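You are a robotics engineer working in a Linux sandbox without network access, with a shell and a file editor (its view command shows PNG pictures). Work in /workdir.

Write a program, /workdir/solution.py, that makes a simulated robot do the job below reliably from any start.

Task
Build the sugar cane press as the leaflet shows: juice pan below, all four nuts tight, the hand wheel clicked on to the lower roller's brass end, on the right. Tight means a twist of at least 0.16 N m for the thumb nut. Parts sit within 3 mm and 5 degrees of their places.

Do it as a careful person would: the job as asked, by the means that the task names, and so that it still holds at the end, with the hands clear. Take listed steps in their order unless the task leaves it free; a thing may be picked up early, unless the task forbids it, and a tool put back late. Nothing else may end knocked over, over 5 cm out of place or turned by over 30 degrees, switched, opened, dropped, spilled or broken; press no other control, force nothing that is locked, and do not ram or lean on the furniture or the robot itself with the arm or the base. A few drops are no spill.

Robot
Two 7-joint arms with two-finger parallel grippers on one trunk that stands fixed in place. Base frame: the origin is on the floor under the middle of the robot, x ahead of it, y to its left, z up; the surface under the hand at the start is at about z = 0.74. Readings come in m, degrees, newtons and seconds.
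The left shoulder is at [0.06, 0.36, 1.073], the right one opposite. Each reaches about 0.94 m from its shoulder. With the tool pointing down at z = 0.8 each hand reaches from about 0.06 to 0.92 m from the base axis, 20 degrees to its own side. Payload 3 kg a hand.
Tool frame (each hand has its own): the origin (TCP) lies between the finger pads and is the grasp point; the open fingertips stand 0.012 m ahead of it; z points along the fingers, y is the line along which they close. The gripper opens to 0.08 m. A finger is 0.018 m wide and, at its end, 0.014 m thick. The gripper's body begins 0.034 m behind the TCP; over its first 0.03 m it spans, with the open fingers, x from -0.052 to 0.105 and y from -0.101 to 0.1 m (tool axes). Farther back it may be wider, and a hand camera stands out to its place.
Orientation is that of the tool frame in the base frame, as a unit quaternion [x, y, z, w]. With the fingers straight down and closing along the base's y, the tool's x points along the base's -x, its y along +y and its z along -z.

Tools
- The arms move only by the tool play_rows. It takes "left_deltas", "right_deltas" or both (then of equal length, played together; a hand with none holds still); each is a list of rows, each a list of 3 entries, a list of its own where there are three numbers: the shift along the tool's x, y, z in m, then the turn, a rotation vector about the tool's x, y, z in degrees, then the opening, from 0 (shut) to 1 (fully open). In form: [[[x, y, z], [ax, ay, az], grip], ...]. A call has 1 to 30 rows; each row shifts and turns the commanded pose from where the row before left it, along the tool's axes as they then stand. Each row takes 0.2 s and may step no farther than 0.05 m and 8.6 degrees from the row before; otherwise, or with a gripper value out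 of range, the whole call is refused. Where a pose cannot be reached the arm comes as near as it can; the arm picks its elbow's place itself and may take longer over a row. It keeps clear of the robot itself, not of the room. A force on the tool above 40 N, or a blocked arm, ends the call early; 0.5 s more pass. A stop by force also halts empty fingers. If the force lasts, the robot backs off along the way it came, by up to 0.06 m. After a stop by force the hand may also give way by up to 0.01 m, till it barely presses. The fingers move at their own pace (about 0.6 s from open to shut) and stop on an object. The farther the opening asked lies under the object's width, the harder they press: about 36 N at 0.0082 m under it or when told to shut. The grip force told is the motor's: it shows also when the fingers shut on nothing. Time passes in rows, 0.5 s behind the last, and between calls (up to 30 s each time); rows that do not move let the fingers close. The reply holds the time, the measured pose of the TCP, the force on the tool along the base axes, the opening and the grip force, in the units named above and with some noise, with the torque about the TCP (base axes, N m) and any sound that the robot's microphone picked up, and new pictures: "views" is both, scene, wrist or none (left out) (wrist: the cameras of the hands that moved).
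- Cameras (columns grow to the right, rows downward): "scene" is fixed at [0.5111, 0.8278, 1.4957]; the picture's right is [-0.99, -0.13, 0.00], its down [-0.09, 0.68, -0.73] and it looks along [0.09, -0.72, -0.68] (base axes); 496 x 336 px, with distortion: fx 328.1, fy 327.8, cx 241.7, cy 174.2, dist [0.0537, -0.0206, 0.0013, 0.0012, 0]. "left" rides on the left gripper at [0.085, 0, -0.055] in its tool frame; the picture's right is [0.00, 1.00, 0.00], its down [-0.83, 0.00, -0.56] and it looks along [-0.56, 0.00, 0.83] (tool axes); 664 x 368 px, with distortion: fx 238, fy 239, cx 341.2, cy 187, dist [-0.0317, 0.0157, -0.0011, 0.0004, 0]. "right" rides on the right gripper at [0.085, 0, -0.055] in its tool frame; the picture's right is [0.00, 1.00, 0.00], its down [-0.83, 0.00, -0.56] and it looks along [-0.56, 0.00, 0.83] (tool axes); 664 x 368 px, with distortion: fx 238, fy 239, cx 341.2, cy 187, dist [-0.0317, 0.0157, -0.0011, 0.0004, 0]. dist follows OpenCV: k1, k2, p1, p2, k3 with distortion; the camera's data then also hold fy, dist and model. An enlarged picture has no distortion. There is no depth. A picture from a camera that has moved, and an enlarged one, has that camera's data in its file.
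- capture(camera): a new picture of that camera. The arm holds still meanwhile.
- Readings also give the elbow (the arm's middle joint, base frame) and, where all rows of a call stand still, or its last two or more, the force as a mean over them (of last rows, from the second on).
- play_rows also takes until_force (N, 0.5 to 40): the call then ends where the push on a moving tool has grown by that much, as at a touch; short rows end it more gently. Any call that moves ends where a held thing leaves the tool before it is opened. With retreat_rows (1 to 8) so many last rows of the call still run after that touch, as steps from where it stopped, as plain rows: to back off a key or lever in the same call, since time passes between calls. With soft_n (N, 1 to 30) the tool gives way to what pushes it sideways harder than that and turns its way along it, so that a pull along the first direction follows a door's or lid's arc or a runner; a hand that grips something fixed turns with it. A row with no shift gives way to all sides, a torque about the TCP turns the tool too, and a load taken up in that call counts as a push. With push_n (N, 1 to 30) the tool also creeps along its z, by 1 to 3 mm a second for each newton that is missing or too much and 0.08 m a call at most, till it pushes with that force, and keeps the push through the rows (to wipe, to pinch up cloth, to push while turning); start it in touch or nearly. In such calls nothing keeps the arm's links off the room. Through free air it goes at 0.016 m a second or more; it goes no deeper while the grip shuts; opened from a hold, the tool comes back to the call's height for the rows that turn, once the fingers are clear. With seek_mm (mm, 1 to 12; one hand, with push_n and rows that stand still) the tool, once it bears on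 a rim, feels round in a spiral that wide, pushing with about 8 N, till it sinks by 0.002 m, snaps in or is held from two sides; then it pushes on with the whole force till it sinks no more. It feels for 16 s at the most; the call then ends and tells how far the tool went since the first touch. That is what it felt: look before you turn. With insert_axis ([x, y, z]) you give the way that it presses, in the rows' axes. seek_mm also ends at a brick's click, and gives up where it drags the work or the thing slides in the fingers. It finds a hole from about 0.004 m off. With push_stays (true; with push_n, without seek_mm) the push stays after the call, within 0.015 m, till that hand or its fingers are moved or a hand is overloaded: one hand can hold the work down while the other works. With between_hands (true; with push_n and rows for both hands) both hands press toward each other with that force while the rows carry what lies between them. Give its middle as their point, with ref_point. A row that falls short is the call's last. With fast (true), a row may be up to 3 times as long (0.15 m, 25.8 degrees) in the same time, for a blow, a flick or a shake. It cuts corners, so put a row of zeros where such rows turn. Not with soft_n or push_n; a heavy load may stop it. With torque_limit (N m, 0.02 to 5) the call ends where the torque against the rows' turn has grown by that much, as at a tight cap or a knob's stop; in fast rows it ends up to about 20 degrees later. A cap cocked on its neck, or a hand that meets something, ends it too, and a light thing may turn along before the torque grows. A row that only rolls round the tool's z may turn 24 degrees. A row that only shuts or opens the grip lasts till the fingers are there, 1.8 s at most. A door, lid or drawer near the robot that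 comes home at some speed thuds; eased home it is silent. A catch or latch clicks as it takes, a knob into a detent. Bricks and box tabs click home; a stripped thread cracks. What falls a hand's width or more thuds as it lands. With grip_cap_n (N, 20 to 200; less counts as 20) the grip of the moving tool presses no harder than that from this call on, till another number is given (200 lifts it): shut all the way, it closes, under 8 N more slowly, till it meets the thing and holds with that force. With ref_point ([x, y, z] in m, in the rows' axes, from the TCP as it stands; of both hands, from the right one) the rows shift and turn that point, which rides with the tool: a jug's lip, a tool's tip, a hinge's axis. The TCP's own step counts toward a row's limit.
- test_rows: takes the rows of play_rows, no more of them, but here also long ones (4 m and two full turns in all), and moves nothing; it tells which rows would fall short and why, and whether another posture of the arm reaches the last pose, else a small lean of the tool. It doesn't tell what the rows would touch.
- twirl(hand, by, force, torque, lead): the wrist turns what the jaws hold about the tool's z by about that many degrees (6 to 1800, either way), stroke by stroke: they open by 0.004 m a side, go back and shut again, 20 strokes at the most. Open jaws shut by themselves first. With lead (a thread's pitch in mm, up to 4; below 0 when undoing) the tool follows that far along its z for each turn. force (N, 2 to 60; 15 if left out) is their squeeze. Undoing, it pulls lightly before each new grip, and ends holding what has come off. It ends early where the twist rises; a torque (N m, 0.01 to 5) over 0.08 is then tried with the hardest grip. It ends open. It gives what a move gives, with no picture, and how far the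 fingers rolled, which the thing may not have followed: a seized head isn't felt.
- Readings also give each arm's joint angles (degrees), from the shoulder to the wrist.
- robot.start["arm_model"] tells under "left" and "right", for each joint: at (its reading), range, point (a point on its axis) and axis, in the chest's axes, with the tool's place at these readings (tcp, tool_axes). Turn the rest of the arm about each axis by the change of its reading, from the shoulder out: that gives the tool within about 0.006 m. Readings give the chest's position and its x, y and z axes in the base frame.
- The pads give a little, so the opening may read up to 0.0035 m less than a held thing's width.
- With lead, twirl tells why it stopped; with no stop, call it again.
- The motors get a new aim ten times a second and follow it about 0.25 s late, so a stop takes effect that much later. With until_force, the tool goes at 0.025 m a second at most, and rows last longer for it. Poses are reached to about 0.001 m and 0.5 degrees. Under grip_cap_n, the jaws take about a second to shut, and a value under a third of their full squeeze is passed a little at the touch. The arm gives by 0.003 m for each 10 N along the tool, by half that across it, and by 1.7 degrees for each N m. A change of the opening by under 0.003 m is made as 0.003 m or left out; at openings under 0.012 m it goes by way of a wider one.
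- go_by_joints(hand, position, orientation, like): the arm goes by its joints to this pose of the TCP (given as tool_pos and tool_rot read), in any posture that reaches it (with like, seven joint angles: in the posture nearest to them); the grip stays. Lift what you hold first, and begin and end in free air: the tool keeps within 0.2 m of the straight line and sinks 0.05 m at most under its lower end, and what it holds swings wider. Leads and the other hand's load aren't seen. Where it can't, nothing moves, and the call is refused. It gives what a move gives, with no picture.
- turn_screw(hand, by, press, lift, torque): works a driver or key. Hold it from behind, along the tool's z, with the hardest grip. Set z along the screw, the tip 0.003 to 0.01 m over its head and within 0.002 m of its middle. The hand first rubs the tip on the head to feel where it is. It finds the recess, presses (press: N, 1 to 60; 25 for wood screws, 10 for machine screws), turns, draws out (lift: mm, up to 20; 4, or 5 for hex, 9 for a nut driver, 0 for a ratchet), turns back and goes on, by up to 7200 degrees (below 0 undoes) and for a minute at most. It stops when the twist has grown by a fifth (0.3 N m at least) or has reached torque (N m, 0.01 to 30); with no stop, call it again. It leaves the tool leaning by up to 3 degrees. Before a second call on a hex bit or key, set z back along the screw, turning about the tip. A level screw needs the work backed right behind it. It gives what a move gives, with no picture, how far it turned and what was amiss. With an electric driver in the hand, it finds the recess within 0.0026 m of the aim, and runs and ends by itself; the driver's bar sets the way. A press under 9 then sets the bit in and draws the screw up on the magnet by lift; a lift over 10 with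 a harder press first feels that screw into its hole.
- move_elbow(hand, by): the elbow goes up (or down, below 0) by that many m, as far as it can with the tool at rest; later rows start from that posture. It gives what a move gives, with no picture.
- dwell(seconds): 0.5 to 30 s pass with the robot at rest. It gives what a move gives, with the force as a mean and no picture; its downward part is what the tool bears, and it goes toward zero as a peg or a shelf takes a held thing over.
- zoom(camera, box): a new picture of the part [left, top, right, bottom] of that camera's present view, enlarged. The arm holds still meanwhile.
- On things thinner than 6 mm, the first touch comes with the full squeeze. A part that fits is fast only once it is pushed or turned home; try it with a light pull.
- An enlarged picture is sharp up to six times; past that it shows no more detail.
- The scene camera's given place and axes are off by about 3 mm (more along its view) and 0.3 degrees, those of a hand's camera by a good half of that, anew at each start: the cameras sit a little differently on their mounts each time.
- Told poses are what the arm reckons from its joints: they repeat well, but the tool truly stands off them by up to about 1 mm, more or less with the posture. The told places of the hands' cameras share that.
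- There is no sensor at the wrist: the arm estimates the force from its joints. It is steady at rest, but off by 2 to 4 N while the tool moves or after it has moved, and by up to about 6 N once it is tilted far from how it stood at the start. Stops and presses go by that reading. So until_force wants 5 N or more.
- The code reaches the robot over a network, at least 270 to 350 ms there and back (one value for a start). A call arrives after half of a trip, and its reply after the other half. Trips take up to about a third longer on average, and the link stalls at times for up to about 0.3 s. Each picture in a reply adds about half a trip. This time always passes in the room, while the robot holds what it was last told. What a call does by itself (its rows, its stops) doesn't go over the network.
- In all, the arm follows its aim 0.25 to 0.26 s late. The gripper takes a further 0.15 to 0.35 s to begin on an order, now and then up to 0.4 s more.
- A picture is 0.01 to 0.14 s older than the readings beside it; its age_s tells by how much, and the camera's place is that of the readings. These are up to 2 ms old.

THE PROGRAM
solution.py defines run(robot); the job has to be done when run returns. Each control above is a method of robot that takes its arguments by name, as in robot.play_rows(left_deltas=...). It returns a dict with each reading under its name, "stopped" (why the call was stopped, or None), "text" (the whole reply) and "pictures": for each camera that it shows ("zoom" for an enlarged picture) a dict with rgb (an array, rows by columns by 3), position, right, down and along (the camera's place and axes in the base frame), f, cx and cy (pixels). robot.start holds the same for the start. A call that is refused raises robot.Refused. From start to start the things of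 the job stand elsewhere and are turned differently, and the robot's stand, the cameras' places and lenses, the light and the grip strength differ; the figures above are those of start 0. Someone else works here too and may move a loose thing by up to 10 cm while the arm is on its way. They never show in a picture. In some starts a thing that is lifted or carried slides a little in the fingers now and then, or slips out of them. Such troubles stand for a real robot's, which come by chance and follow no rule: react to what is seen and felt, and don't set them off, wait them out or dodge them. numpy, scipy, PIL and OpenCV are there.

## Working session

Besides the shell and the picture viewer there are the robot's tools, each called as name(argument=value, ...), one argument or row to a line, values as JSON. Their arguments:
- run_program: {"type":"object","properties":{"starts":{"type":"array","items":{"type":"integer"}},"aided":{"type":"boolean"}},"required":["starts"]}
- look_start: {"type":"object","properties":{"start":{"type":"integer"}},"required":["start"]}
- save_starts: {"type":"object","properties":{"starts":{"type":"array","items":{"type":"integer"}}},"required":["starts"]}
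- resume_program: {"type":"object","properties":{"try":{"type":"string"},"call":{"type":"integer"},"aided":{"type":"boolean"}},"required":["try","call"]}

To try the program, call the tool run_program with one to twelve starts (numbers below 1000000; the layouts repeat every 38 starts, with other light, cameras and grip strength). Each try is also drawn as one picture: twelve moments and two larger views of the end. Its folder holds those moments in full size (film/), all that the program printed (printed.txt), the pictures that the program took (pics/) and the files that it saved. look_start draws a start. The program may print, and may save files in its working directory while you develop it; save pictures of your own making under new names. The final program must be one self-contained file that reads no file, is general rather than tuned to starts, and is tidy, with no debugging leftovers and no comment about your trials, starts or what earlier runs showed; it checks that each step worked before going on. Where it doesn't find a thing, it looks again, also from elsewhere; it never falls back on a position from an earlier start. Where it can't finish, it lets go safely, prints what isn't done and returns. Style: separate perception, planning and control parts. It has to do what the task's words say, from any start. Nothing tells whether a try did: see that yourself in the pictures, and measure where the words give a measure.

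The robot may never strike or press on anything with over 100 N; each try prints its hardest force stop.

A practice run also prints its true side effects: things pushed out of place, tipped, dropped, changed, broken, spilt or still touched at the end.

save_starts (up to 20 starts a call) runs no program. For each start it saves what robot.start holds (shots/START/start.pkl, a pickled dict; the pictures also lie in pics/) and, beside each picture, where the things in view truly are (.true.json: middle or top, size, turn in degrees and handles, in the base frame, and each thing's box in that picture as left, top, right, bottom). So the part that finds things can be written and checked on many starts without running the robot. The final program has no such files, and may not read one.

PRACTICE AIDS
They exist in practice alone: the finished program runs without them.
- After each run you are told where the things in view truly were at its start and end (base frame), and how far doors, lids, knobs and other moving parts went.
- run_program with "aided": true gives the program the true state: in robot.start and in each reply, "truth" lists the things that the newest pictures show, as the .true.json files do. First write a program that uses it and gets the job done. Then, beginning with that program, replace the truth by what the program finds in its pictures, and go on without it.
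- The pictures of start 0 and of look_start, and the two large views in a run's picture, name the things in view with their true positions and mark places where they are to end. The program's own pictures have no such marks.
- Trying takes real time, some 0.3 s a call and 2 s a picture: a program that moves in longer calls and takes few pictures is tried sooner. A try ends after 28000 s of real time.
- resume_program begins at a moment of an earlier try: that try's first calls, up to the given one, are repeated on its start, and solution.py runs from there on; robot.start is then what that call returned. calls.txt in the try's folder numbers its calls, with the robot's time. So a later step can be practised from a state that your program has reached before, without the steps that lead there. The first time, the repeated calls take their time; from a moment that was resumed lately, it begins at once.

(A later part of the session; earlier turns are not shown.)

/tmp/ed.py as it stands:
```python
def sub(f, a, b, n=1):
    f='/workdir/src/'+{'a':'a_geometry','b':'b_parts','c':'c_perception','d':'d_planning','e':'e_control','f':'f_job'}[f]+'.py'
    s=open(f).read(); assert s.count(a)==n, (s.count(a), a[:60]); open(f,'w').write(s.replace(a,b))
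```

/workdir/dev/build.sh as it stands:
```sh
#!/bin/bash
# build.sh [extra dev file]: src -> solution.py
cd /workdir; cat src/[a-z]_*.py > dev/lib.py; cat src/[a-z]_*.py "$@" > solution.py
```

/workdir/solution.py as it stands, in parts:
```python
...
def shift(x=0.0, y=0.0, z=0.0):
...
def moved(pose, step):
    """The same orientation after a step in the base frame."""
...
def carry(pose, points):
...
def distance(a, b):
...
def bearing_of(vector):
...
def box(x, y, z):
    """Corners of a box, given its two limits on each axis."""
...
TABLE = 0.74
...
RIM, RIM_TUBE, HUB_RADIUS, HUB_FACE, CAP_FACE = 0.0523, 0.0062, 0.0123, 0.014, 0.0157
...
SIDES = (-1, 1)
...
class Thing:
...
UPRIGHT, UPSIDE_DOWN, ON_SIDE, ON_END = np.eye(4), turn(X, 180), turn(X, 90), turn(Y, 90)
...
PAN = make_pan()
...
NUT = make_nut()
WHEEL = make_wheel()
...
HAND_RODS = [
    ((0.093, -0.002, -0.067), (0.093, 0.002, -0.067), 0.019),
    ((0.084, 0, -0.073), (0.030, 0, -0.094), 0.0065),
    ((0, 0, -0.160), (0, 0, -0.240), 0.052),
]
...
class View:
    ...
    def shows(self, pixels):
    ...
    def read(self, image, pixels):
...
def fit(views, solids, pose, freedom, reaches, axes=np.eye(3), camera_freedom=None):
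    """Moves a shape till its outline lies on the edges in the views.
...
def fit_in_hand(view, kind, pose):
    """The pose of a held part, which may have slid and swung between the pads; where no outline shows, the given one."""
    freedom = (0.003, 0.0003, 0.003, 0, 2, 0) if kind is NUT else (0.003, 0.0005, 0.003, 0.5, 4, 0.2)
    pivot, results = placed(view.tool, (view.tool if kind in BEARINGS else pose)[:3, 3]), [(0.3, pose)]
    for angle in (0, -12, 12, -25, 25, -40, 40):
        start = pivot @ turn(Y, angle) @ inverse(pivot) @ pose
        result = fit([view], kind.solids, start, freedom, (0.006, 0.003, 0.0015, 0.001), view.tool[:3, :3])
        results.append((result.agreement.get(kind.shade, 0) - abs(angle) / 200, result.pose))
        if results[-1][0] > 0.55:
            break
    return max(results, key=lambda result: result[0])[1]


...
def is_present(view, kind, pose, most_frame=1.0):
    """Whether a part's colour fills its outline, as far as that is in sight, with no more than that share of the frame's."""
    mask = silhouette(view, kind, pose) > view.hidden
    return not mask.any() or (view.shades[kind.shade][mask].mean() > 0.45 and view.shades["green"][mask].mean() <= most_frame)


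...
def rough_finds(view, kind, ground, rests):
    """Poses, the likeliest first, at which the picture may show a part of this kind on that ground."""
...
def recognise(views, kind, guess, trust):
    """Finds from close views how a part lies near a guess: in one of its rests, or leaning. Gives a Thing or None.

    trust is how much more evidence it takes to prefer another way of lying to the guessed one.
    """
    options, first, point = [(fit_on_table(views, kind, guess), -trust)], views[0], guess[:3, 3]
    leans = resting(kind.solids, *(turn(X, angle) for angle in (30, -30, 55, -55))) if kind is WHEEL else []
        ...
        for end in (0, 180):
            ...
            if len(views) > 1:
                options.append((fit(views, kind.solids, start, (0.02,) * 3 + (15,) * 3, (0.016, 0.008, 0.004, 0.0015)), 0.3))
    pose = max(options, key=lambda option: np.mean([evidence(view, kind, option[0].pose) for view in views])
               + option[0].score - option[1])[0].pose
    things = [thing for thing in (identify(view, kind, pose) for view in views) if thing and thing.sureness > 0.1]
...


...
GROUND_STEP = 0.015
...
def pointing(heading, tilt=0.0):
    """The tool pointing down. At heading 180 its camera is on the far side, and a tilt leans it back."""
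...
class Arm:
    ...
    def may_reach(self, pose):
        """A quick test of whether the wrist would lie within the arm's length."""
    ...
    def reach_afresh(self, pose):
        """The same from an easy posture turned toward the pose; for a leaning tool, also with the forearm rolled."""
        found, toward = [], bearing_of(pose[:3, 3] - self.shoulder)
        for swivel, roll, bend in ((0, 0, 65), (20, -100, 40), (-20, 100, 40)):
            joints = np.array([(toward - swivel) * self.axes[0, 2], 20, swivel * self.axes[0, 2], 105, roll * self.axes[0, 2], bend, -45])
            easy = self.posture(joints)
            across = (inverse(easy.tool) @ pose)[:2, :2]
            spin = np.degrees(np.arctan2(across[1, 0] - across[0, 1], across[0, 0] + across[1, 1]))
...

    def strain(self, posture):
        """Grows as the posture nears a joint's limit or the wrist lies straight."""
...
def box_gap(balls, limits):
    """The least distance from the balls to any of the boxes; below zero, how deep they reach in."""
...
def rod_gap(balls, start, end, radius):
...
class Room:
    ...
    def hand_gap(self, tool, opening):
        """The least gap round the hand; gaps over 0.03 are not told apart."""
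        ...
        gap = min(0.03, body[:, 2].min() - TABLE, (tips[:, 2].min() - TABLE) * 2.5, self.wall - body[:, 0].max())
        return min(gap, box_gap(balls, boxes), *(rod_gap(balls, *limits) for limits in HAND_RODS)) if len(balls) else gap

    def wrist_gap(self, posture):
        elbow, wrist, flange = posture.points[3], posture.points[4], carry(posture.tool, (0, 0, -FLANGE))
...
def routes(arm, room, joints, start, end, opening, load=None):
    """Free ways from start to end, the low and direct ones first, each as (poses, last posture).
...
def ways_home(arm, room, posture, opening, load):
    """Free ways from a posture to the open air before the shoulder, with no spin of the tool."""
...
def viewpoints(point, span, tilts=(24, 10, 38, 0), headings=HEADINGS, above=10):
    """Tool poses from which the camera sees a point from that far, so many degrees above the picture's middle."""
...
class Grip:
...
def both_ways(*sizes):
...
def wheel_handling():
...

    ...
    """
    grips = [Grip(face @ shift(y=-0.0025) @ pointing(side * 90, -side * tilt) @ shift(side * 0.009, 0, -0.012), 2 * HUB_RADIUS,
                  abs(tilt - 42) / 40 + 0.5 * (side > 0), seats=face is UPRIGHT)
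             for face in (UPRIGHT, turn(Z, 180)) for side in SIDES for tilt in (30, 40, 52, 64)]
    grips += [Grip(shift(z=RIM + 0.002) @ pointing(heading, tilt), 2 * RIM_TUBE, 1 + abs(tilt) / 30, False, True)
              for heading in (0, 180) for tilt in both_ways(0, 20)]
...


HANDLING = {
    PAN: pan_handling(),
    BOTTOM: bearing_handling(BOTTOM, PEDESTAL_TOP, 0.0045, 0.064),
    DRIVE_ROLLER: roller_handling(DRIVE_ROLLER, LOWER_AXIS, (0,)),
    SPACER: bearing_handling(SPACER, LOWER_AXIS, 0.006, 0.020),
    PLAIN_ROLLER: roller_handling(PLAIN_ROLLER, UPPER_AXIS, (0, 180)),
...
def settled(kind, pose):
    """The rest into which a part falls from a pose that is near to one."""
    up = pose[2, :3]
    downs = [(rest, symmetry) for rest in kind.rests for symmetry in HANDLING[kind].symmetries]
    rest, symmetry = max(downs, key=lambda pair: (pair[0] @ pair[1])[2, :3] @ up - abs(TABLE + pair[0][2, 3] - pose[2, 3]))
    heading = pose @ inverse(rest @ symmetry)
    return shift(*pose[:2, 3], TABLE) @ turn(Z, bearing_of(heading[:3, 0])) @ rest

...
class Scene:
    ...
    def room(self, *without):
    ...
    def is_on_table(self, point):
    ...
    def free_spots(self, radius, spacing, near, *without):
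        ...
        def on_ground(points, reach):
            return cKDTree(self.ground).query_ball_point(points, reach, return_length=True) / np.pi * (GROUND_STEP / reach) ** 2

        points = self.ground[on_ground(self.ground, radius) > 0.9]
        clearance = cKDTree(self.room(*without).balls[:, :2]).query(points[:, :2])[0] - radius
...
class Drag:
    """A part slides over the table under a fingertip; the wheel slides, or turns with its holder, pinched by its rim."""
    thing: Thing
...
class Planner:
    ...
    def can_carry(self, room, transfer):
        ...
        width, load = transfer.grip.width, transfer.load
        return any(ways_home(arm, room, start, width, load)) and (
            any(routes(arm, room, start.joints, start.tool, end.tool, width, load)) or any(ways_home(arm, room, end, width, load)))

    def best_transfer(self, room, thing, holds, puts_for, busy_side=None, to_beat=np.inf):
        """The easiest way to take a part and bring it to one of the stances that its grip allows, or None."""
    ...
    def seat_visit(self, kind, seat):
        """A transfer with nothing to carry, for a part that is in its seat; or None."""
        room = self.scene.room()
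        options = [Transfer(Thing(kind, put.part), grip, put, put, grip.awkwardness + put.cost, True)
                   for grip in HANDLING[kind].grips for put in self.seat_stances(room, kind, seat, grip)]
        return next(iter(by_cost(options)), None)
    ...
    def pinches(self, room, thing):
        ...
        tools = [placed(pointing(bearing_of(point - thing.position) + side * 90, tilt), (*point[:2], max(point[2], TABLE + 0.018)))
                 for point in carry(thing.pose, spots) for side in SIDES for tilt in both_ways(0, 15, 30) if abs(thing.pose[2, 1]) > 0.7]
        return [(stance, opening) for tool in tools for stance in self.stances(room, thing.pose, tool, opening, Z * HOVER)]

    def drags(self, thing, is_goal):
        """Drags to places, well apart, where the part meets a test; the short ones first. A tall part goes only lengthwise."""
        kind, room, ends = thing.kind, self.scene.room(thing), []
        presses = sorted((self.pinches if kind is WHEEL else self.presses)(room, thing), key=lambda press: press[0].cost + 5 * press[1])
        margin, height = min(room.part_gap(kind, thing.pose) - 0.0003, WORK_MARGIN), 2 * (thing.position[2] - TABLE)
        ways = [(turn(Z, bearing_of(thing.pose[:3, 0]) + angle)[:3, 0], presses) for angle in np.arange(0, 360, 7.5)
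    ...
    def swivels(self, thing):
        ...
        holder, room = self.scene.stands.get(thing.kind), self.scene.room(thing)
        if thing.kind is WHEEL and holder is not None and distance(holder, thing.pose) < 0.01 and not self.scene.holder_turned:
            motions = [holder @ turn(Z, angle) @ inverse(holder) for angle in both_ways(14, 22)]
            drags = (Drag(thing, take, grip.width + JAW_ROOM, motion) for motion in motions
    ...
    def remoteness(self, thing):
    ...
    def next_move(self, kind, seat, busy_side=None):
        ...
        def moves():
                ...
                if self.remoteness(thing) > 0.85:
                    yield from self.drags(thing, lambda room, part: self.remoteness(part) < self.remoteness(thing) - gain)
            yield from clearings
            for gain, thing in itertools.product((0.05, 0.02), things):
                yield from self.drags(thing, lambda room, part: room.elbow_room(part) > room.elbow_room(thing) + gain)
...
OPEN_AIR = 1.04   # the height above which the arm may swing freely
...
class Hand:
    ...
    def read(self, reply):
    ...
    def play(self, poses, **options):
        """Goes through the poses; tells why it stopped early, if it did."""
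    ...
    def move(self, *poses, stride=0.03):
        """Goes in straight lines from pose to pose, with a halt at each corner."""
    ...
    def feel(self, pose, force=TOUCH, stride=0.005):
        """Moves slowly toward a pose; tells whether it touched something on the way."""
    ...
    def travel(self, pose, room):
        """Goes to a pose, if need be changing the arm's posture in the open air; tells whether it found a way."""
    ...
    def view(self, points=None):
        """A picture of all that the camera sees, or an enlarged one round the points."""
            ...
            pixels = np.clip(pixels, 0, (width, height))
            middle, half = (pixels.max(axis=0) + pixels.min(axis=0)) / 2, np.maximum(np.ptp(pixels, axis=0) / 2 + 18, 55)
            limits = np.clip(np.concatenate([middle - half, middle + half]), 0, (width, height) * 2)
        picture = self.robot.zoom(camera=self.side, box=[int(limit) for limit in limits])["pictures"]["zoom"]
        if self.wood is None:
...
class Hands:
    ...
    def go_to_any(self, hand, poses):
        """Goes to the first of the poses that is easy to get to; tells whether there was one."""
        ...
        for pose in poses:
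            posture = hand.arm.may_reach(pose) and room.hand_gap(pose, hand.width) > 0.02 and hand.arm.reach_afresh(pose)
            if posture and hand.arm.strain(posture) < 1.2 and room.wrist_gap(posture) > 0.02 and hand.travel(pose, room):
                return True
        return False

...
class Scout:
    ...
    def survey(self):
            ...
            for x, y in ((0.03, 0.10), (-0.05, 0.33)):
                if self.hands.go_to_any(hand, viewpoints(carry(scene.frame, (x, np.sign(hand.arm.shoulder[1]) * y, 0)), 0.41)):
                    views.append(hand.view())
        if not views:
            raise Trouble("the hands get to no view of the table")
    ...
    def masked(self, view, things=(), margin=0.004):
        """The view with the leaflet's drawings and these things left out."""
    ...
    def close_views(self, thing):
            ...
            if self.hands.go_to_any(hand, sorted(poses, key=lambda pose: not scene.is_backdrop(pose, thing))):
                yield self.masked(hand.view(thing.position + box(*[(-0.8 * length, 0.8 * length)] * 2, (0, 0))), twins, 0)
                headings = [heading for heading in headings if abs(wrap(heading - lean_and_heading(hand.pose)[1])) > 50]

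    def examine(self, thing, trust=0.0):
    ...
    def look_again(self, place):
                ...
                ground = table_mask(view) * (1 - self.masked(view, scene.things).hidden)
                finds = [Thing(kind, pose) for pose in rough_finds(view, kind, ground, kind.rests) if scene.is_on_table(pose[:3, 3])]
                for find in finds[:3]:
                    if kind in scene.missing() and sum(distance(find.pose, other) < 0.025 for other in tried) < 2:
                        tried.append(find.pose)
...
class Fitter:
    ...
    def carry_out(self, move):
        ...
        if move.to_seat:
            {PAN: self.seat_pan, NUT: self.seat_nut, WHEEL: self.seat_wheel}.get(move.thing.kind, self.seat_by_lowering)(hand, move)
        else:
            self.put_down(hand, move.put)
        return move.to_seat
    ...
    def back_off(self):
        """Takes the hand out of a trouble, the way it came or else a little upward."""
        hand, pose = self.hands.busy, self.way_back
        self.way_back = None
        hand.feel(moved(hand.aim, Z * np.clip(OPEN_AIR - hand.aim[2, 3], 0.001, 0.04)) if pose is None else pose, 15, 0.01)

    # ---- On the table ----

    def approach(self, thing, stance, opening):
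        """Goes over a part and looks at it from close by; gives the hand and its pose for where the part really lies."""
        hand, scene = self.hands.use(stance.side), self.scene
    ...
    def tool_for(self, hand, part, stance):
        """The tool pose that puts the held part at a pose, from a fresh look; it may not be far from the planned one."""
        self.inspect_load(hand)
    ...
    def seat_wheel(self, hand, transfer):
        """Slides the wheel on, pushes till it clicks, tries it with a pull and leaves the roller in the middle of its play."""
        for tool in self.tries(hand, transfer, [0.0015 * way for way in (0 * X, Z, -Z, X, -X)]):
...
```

```bash
cd /workdir && cp -r src /tmp/src_pretidy && python - <<'E'
exec(open('/tmp/ed.py').read())
# perception
sub('c','''    """The pose of a held part, which may have slid and swung between the pads; where no outline shows, the given one."""''',
'''    """The pose of a held part, which may have slid and swung between the pads; the given one if no outline shows."""''')
sub('c','''    """Whether a part's colour fills its outline, as far as that is in sight, with no more than that share of the frame's."""''',
'''    """Whether a part's colour fills what is in sight of its outline, with at most that share of the frame's green."""''')
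sub('c','''                options.append((fit(views, kind.solids, start, (0.02,) * 3 + (15,) * 3, (0.016, 0.008, 0.004, 0.0015)),
                                0.3))
''','''                leaning = fit(views, kind.solids, start, (0.02,) * 3 + (15,) * 3, (0.016, 0.008, 0.004, 0.0015))
                options.append((leaning, 0.3))
''')
# planning
sub('d','''        found, toward = [], bearing_of(pose[:3, 3] - self.shoulder)
        for swivel, roll, bend in ((0, 0, 65), (20, -100, 40), (-20, 100, 40)):
            joints = np.array([(toward - swivel) * self.axes[0, 2], 20,
                               swivel * self.axes[0, 2], 105, roll * self.axes[0, 2], bend, -45])
''','''        found, toward, sense = [], bearing_of(pose[:3, 3] - self.shoulder), self.axes[0, 2]
        for swivel, roll, bend in ((0, 0, 65), (20, -100, 40), (-20, 100, 40)):
            joints = np.array([(toward - swivel) * sense, 20, swivel * sense, 105, roll * sense, bend, -45])
''')
sub('d','''        return min(gap, box_gap(balls, boxes), *(rod_gap(balls, *limits)
                                                 for limits in HAND_RODS)) if len(balls) else gap
''','''        if len(balls) == 0:
            return gap
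        return min(gap, box_gap(balls, boxes), *(rod_gap(balls, *limits) for limits in HAND_RODS))
''')
sub('d','''    grips = [Grip(face @ shift(y=-0.0025) @ pointing(side * 90, -side * tilt) @ shift(side * 0.009, 0, -0.012),
                  2 * HUB_RADIUS,
                  abs(tilt - 42) / 40 + 0.5 * (side > 0), seats=face is UPRIGHT)
''','''    grips = [Grip(face @ shift(y=-0.0025) @ pointing(side * 90, -side * tilt) @ shift(side * 0.009, 0, -0.012),
                  2 * HUB_RADIUS, abs(tilt - 42) / 40 + 0.5 * (side > 0), seats=face is UPRIGHT)
''')
sub('d','''    up = pose[2, :3]
    downs = [(rest, symmetry) for rest in kind.rests for symmetry in HANDLING[kind].symmetries]
    rest, symmetry = max(downs, key=lambda pair: (pair[0] @ pair[1])[2, :3] @ up - abs(TABLE + pair[0][2, 3] - pose[2, 3]))
''','''    def likeness(rest, symmetry):
        return (rest @ symmetry)[2, :3] @ pose[2, :3] - abs(TABLE + rest[2, 3] - pose[2, 3])

    rest, symmetry = max(itertools.product(kind.rests, HANDLING[kind].symmetries), key=lambda pair: likeness(*pair))
''')
sub('d','''            return cKDTree(self.ground).query_ball_point(points, reach,
                                                         return_length=True) / np.pi * (GROUND_STEP / reach) ** 2
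''','''            patches = cKDTree(self.ground).query_ball_point(points, reach, return_length=True)
            return patches / np.pi * (GROUND_STEP / reach) ** 2
''')
sub('d','''    """A part slides over the table under a fingertip; the wheel slides, or turns with its holder, pinched by its rim."""''',
'''    """A part slides over the table under a fingertip. The wheel is pinched by its rim, to slide or to swivel."""''')
sub('d','''        return any(ways_home(arm, room, start, width, load)) and (
            any(routes(arm, room, start.joints, start.tool, end.tool, width, load))
                                                                  or any(ways_home(arm, room, end, width, load)))
''','''        if not any(ways_home(arm, room, start, width, load)):
            return False
        return (any(routes(arm, room, start.joints, start.tool, end.tool, width, load))
                or any(ways_home(arm, room, end, width, load)))
''')
sub('d','''        """Drags to places, well apart, where the part meets a test; the short ones first. A tall part goes only lengthwise."""''',
'''        """Drags to places, well apart, where the part meets a test; the short ones first.

        A tall part goes only lengthwise, or it would topple.
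        """''')
sub('d','''        if thing.kind is WHEEL and holder is not None and distance(holder, thing.pose) < 0.01 and not self.scene.holder_turned:
''','''        in_holder = thing.kind is WHEEL and holder is not None and distance(holder, thing.pose) < 0.01
        if in_holder and not self.scene.holder_turned:
''')
sub('d','''                    yield from self.drags(thing, lambda room,
                                          part: self.remoteness(part) < self.remoteness(thing) - gain)
''','''                    yield from self.drags(thing, lambda _, part: self.remoteness(part) < self.remoteness(thing) - gain)
''')
sub('d','''                 for point in carry(thing.pose, spots) for side in SIDES
                 for tilt in both_ways(0, 15, 30) if abs(thing.pose[2, 1]) > 0.7]
''','''                 for point in carry(thing.pose, spots) for side in SIDES for tilt in both_ways(0, 15, 30)
                 if abs(thing.pose[2, 1]) > 0.7]
''')
# control
sub('e','''            middle, half = (pixels.max(axis=0) + pixels.min(axis=0)) / 2, np.maximum(np.ptp(pixels, axis=0) / 2 + 18,
                                                                                     55)
''','''            middle = (pixels.max(axis=0) + pixels.min(axis=0)) / 2
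            half = np.maximum(np.ptp(pixels, axis=0) / 2 + 18, 55)
''')
# job
sub('f','''            posture = hand.arm.may_reach(pose) and room.hand_gap(pose, hand.width) > 0.02 and hand.arm.reach_afresh(pose)
            if posture and hand.arm.strain(posture) < 1.2 and room.wrist_gap(posture) > 0.02 and hand.travel(pose, room):
                return True
''','''            posture = arm.may_reach(pose) and room.hand_gap(pose, hand.width) > 0.02 and arm.reach_afresh(pose)
            if posture and arm.strain(posture) < 1.2 and room.wrist_gap(posture) > 0.02 and hand.travel(pose, room):
                return True
''')
sub('f','''        room = self.scene.room()
        for pose in poses:
            posture = arm.may''','''        arm, room = hand.arm, self.scene.room()
        for pose in poses:
            posture = arm.may''')
sub('f','''                if self.hands.go_to_any(hand, viewpoints(carry(scene.frame, (x, np.sign(hand.arm.shoulder[1]) * y, 0)),
                                                         0.41)):
''','''                point = carry(scene.frame, (x, np.sign(hand.arm.shoulder[1]) * y, 0))
                if self.hands.go_to_any(hand, viewpoints(point, 0.41)):
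''')
sub('f','''                yield self.masked(hand.view(thing.position + box(*[(-0.8 * length, 0.8 * length)] * 2, (0, 0))),
                                  twins, 0)
''','''                around = thing.position + box(*[(-0.8 * length, 0.8 * length)] * 2, (0, 0))
                yield self.masked(hand.view(around), twins, 0)
''')
sub('f','''            {PAN: self.seat_pan, NUT: self.seat_nut, WHEEL: self.seat_wheel}.get(move.thing.kind,
                                                                                 self.seat_by_lowering)(hand, move)
''','''            seatings = {PAN: self.seat_pan, NUT: self.seat_nut, WHEEL: self.seat_wheel}
            seatings.get(move.thing.kind, self.seat_by_lowering)(hand, move)
''')
sub('f','''        hand, pose = self.hands.busy, self.way_back
        self.way_back = None
        hand.feel(moved(hand.aim, Z * np.clip(OPEN_AIR - hand.aim[2, 3], 0.001, 0.04))
                  if pose is None else pose, 15, 0.01)
''','''        hand, pose, self.way_back = self.hands.busy, self.way_back, None
        if pose is None:
            pose = moved(hand.aim, Z * np.clip(OPEN_AIR - hand.aim[2, 3], 0.001, 0.04))
        hand.feel(pose, 15, 0.01)
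''')
sub('f','''        """Goes over a part and looks at it from close by; gives the hand and its pose for where the part really lies."""''',
'''        """Goes over a part and looks from close by; gives the hand and its pose for where the part really lies."""''')
sub('f','''        """The tool pose that puts the held part at a pose, from a fresh look; it may not be far from the planned one."""''',
'''        """The tool pose that puts the held part at a pose, from a fresh look; it has to be near the planned one."""''')
sub('f','''        """Slides the wheel on, pushes till it clicks, tries it with a pull and leaves the roller in the middle of its play."""''',
'''        """Slides the wheel on, pushes till it clicks and tries it with a pull.

        The roller has some play along its axis; it is left in the middle of that.
        """''')
sub('f','''                finds = [Thing(kind, pose)
                         for pose in rough_finds(view, kind, ground, kind.rests) if scene.is_on_table(pose[:3, 3])]
''','''                finds = [Thing(kind, pose) for pose in rough_finds(view, kind, ground, kind.rests)
                         if scene.is_on_table(pose[:3, 3])]
''')
E
python dev/wrap.py; dev/build.sh; python -m pyflakes solution.py 2>&1 | head; awk 'length>120' solution.py | wc -l; cd dev; export OMP_NUM_THREADS=1; time python /tmp/t6.py 2>&1 | tail -20
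```

```text
python3.13: No module named pyflakes
0
('[749.9 380.3 751. ]mm [  0.     0.   -37.65]deg', np.float64(0.37197139274189656))
('[749.9 380.  751. ]mm [  0.     0.   142.25]deg', np.float64(0.37120009106044977))
035_start130/state_143_bot [bot~l12/0][bot>r90] True 70
035_start134/state_546_han [han~r2/0] True 5
035_start135/state_779_thu [thu~r4/0][thu>r107][thu>r17] True 17
035_start147/state_567_han [han~r3/0] True 2
[811.6 569.7 761. ]mm [  0.   0. 150.]deg 0.3253459930419922
real	1m36.342s
user	1m36.168s
sys	0m0.078s
```

```bash
cd /workdir/dev && cat all.sh; export OMP_NUM_THREADS=1; time bash all.sh t_plan2.py 3 14 21 33 2>&1 | cut -c1-200 | tail
```

```text
#!/bin/bash
# all.sh script [layouts]
export OMP_NUM_THREADS=1; s=$1; shift; l=(${@:-$(seq 0 37)}); a=(); b=(); for i in "${!l[@]}"; do if ((i%2)); then a+=(${l[i]}); else b+=(${l[i]}); fi; done
(python $s ${a[@]} > /tmp/p0.txt 2>&1 & python $s ${b[@]} > /tmp/p1.txt 2>&1; wait); cat /tmp/p0.txt /tmp/p1.txt
14 .bol6 [bot>l0]bol5 ........... 8
33 [spa>l0]jur2 ............. 16
 3 [spa>l0]jur2 ............. 21
21 ........[cla>l0]cll2 ...[thu~r1/0]thr4 . 36
real	0m57.219s
user	1m20.140s
sys	0m1.474s
```

```bash
cd /workdir && dev/build.sh && cp solution.py /workdir/dev/solution_v1.py && md5sum solution.py && cat dev/ev.sh
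```

```text
5425c2173cd5a18fb0625021e7796eab  solution.py
#!/bin/bash
# ev.sh RUNPREFIX [starts]: trouble events
cd /workdir/runs; p=$1; shift
for d in $(if [ $# -gt 0 ]; then for s in "$@"; do echo ${p}_start$s; done; else ls -d ${p}_start*; fi); do echo "== $d"; grep -h '^#' $d/log.txt | awk '/ take /{t=$4" "$5" "$6} /RECOVER|NOW/{print $0, (/RECOVER/? "<"t">":"")}' | sed -E 's/ hand did not get through: stopped in row/ row/; s/\([a-z]+ hand\): //; s/; the commanded pose is now the measured one//; s/^# //; s/RECOVER //; s/\(the readings are from after the stop\)//; s/\.0,/,/g' | cut -c1-${W:-190}; done
```

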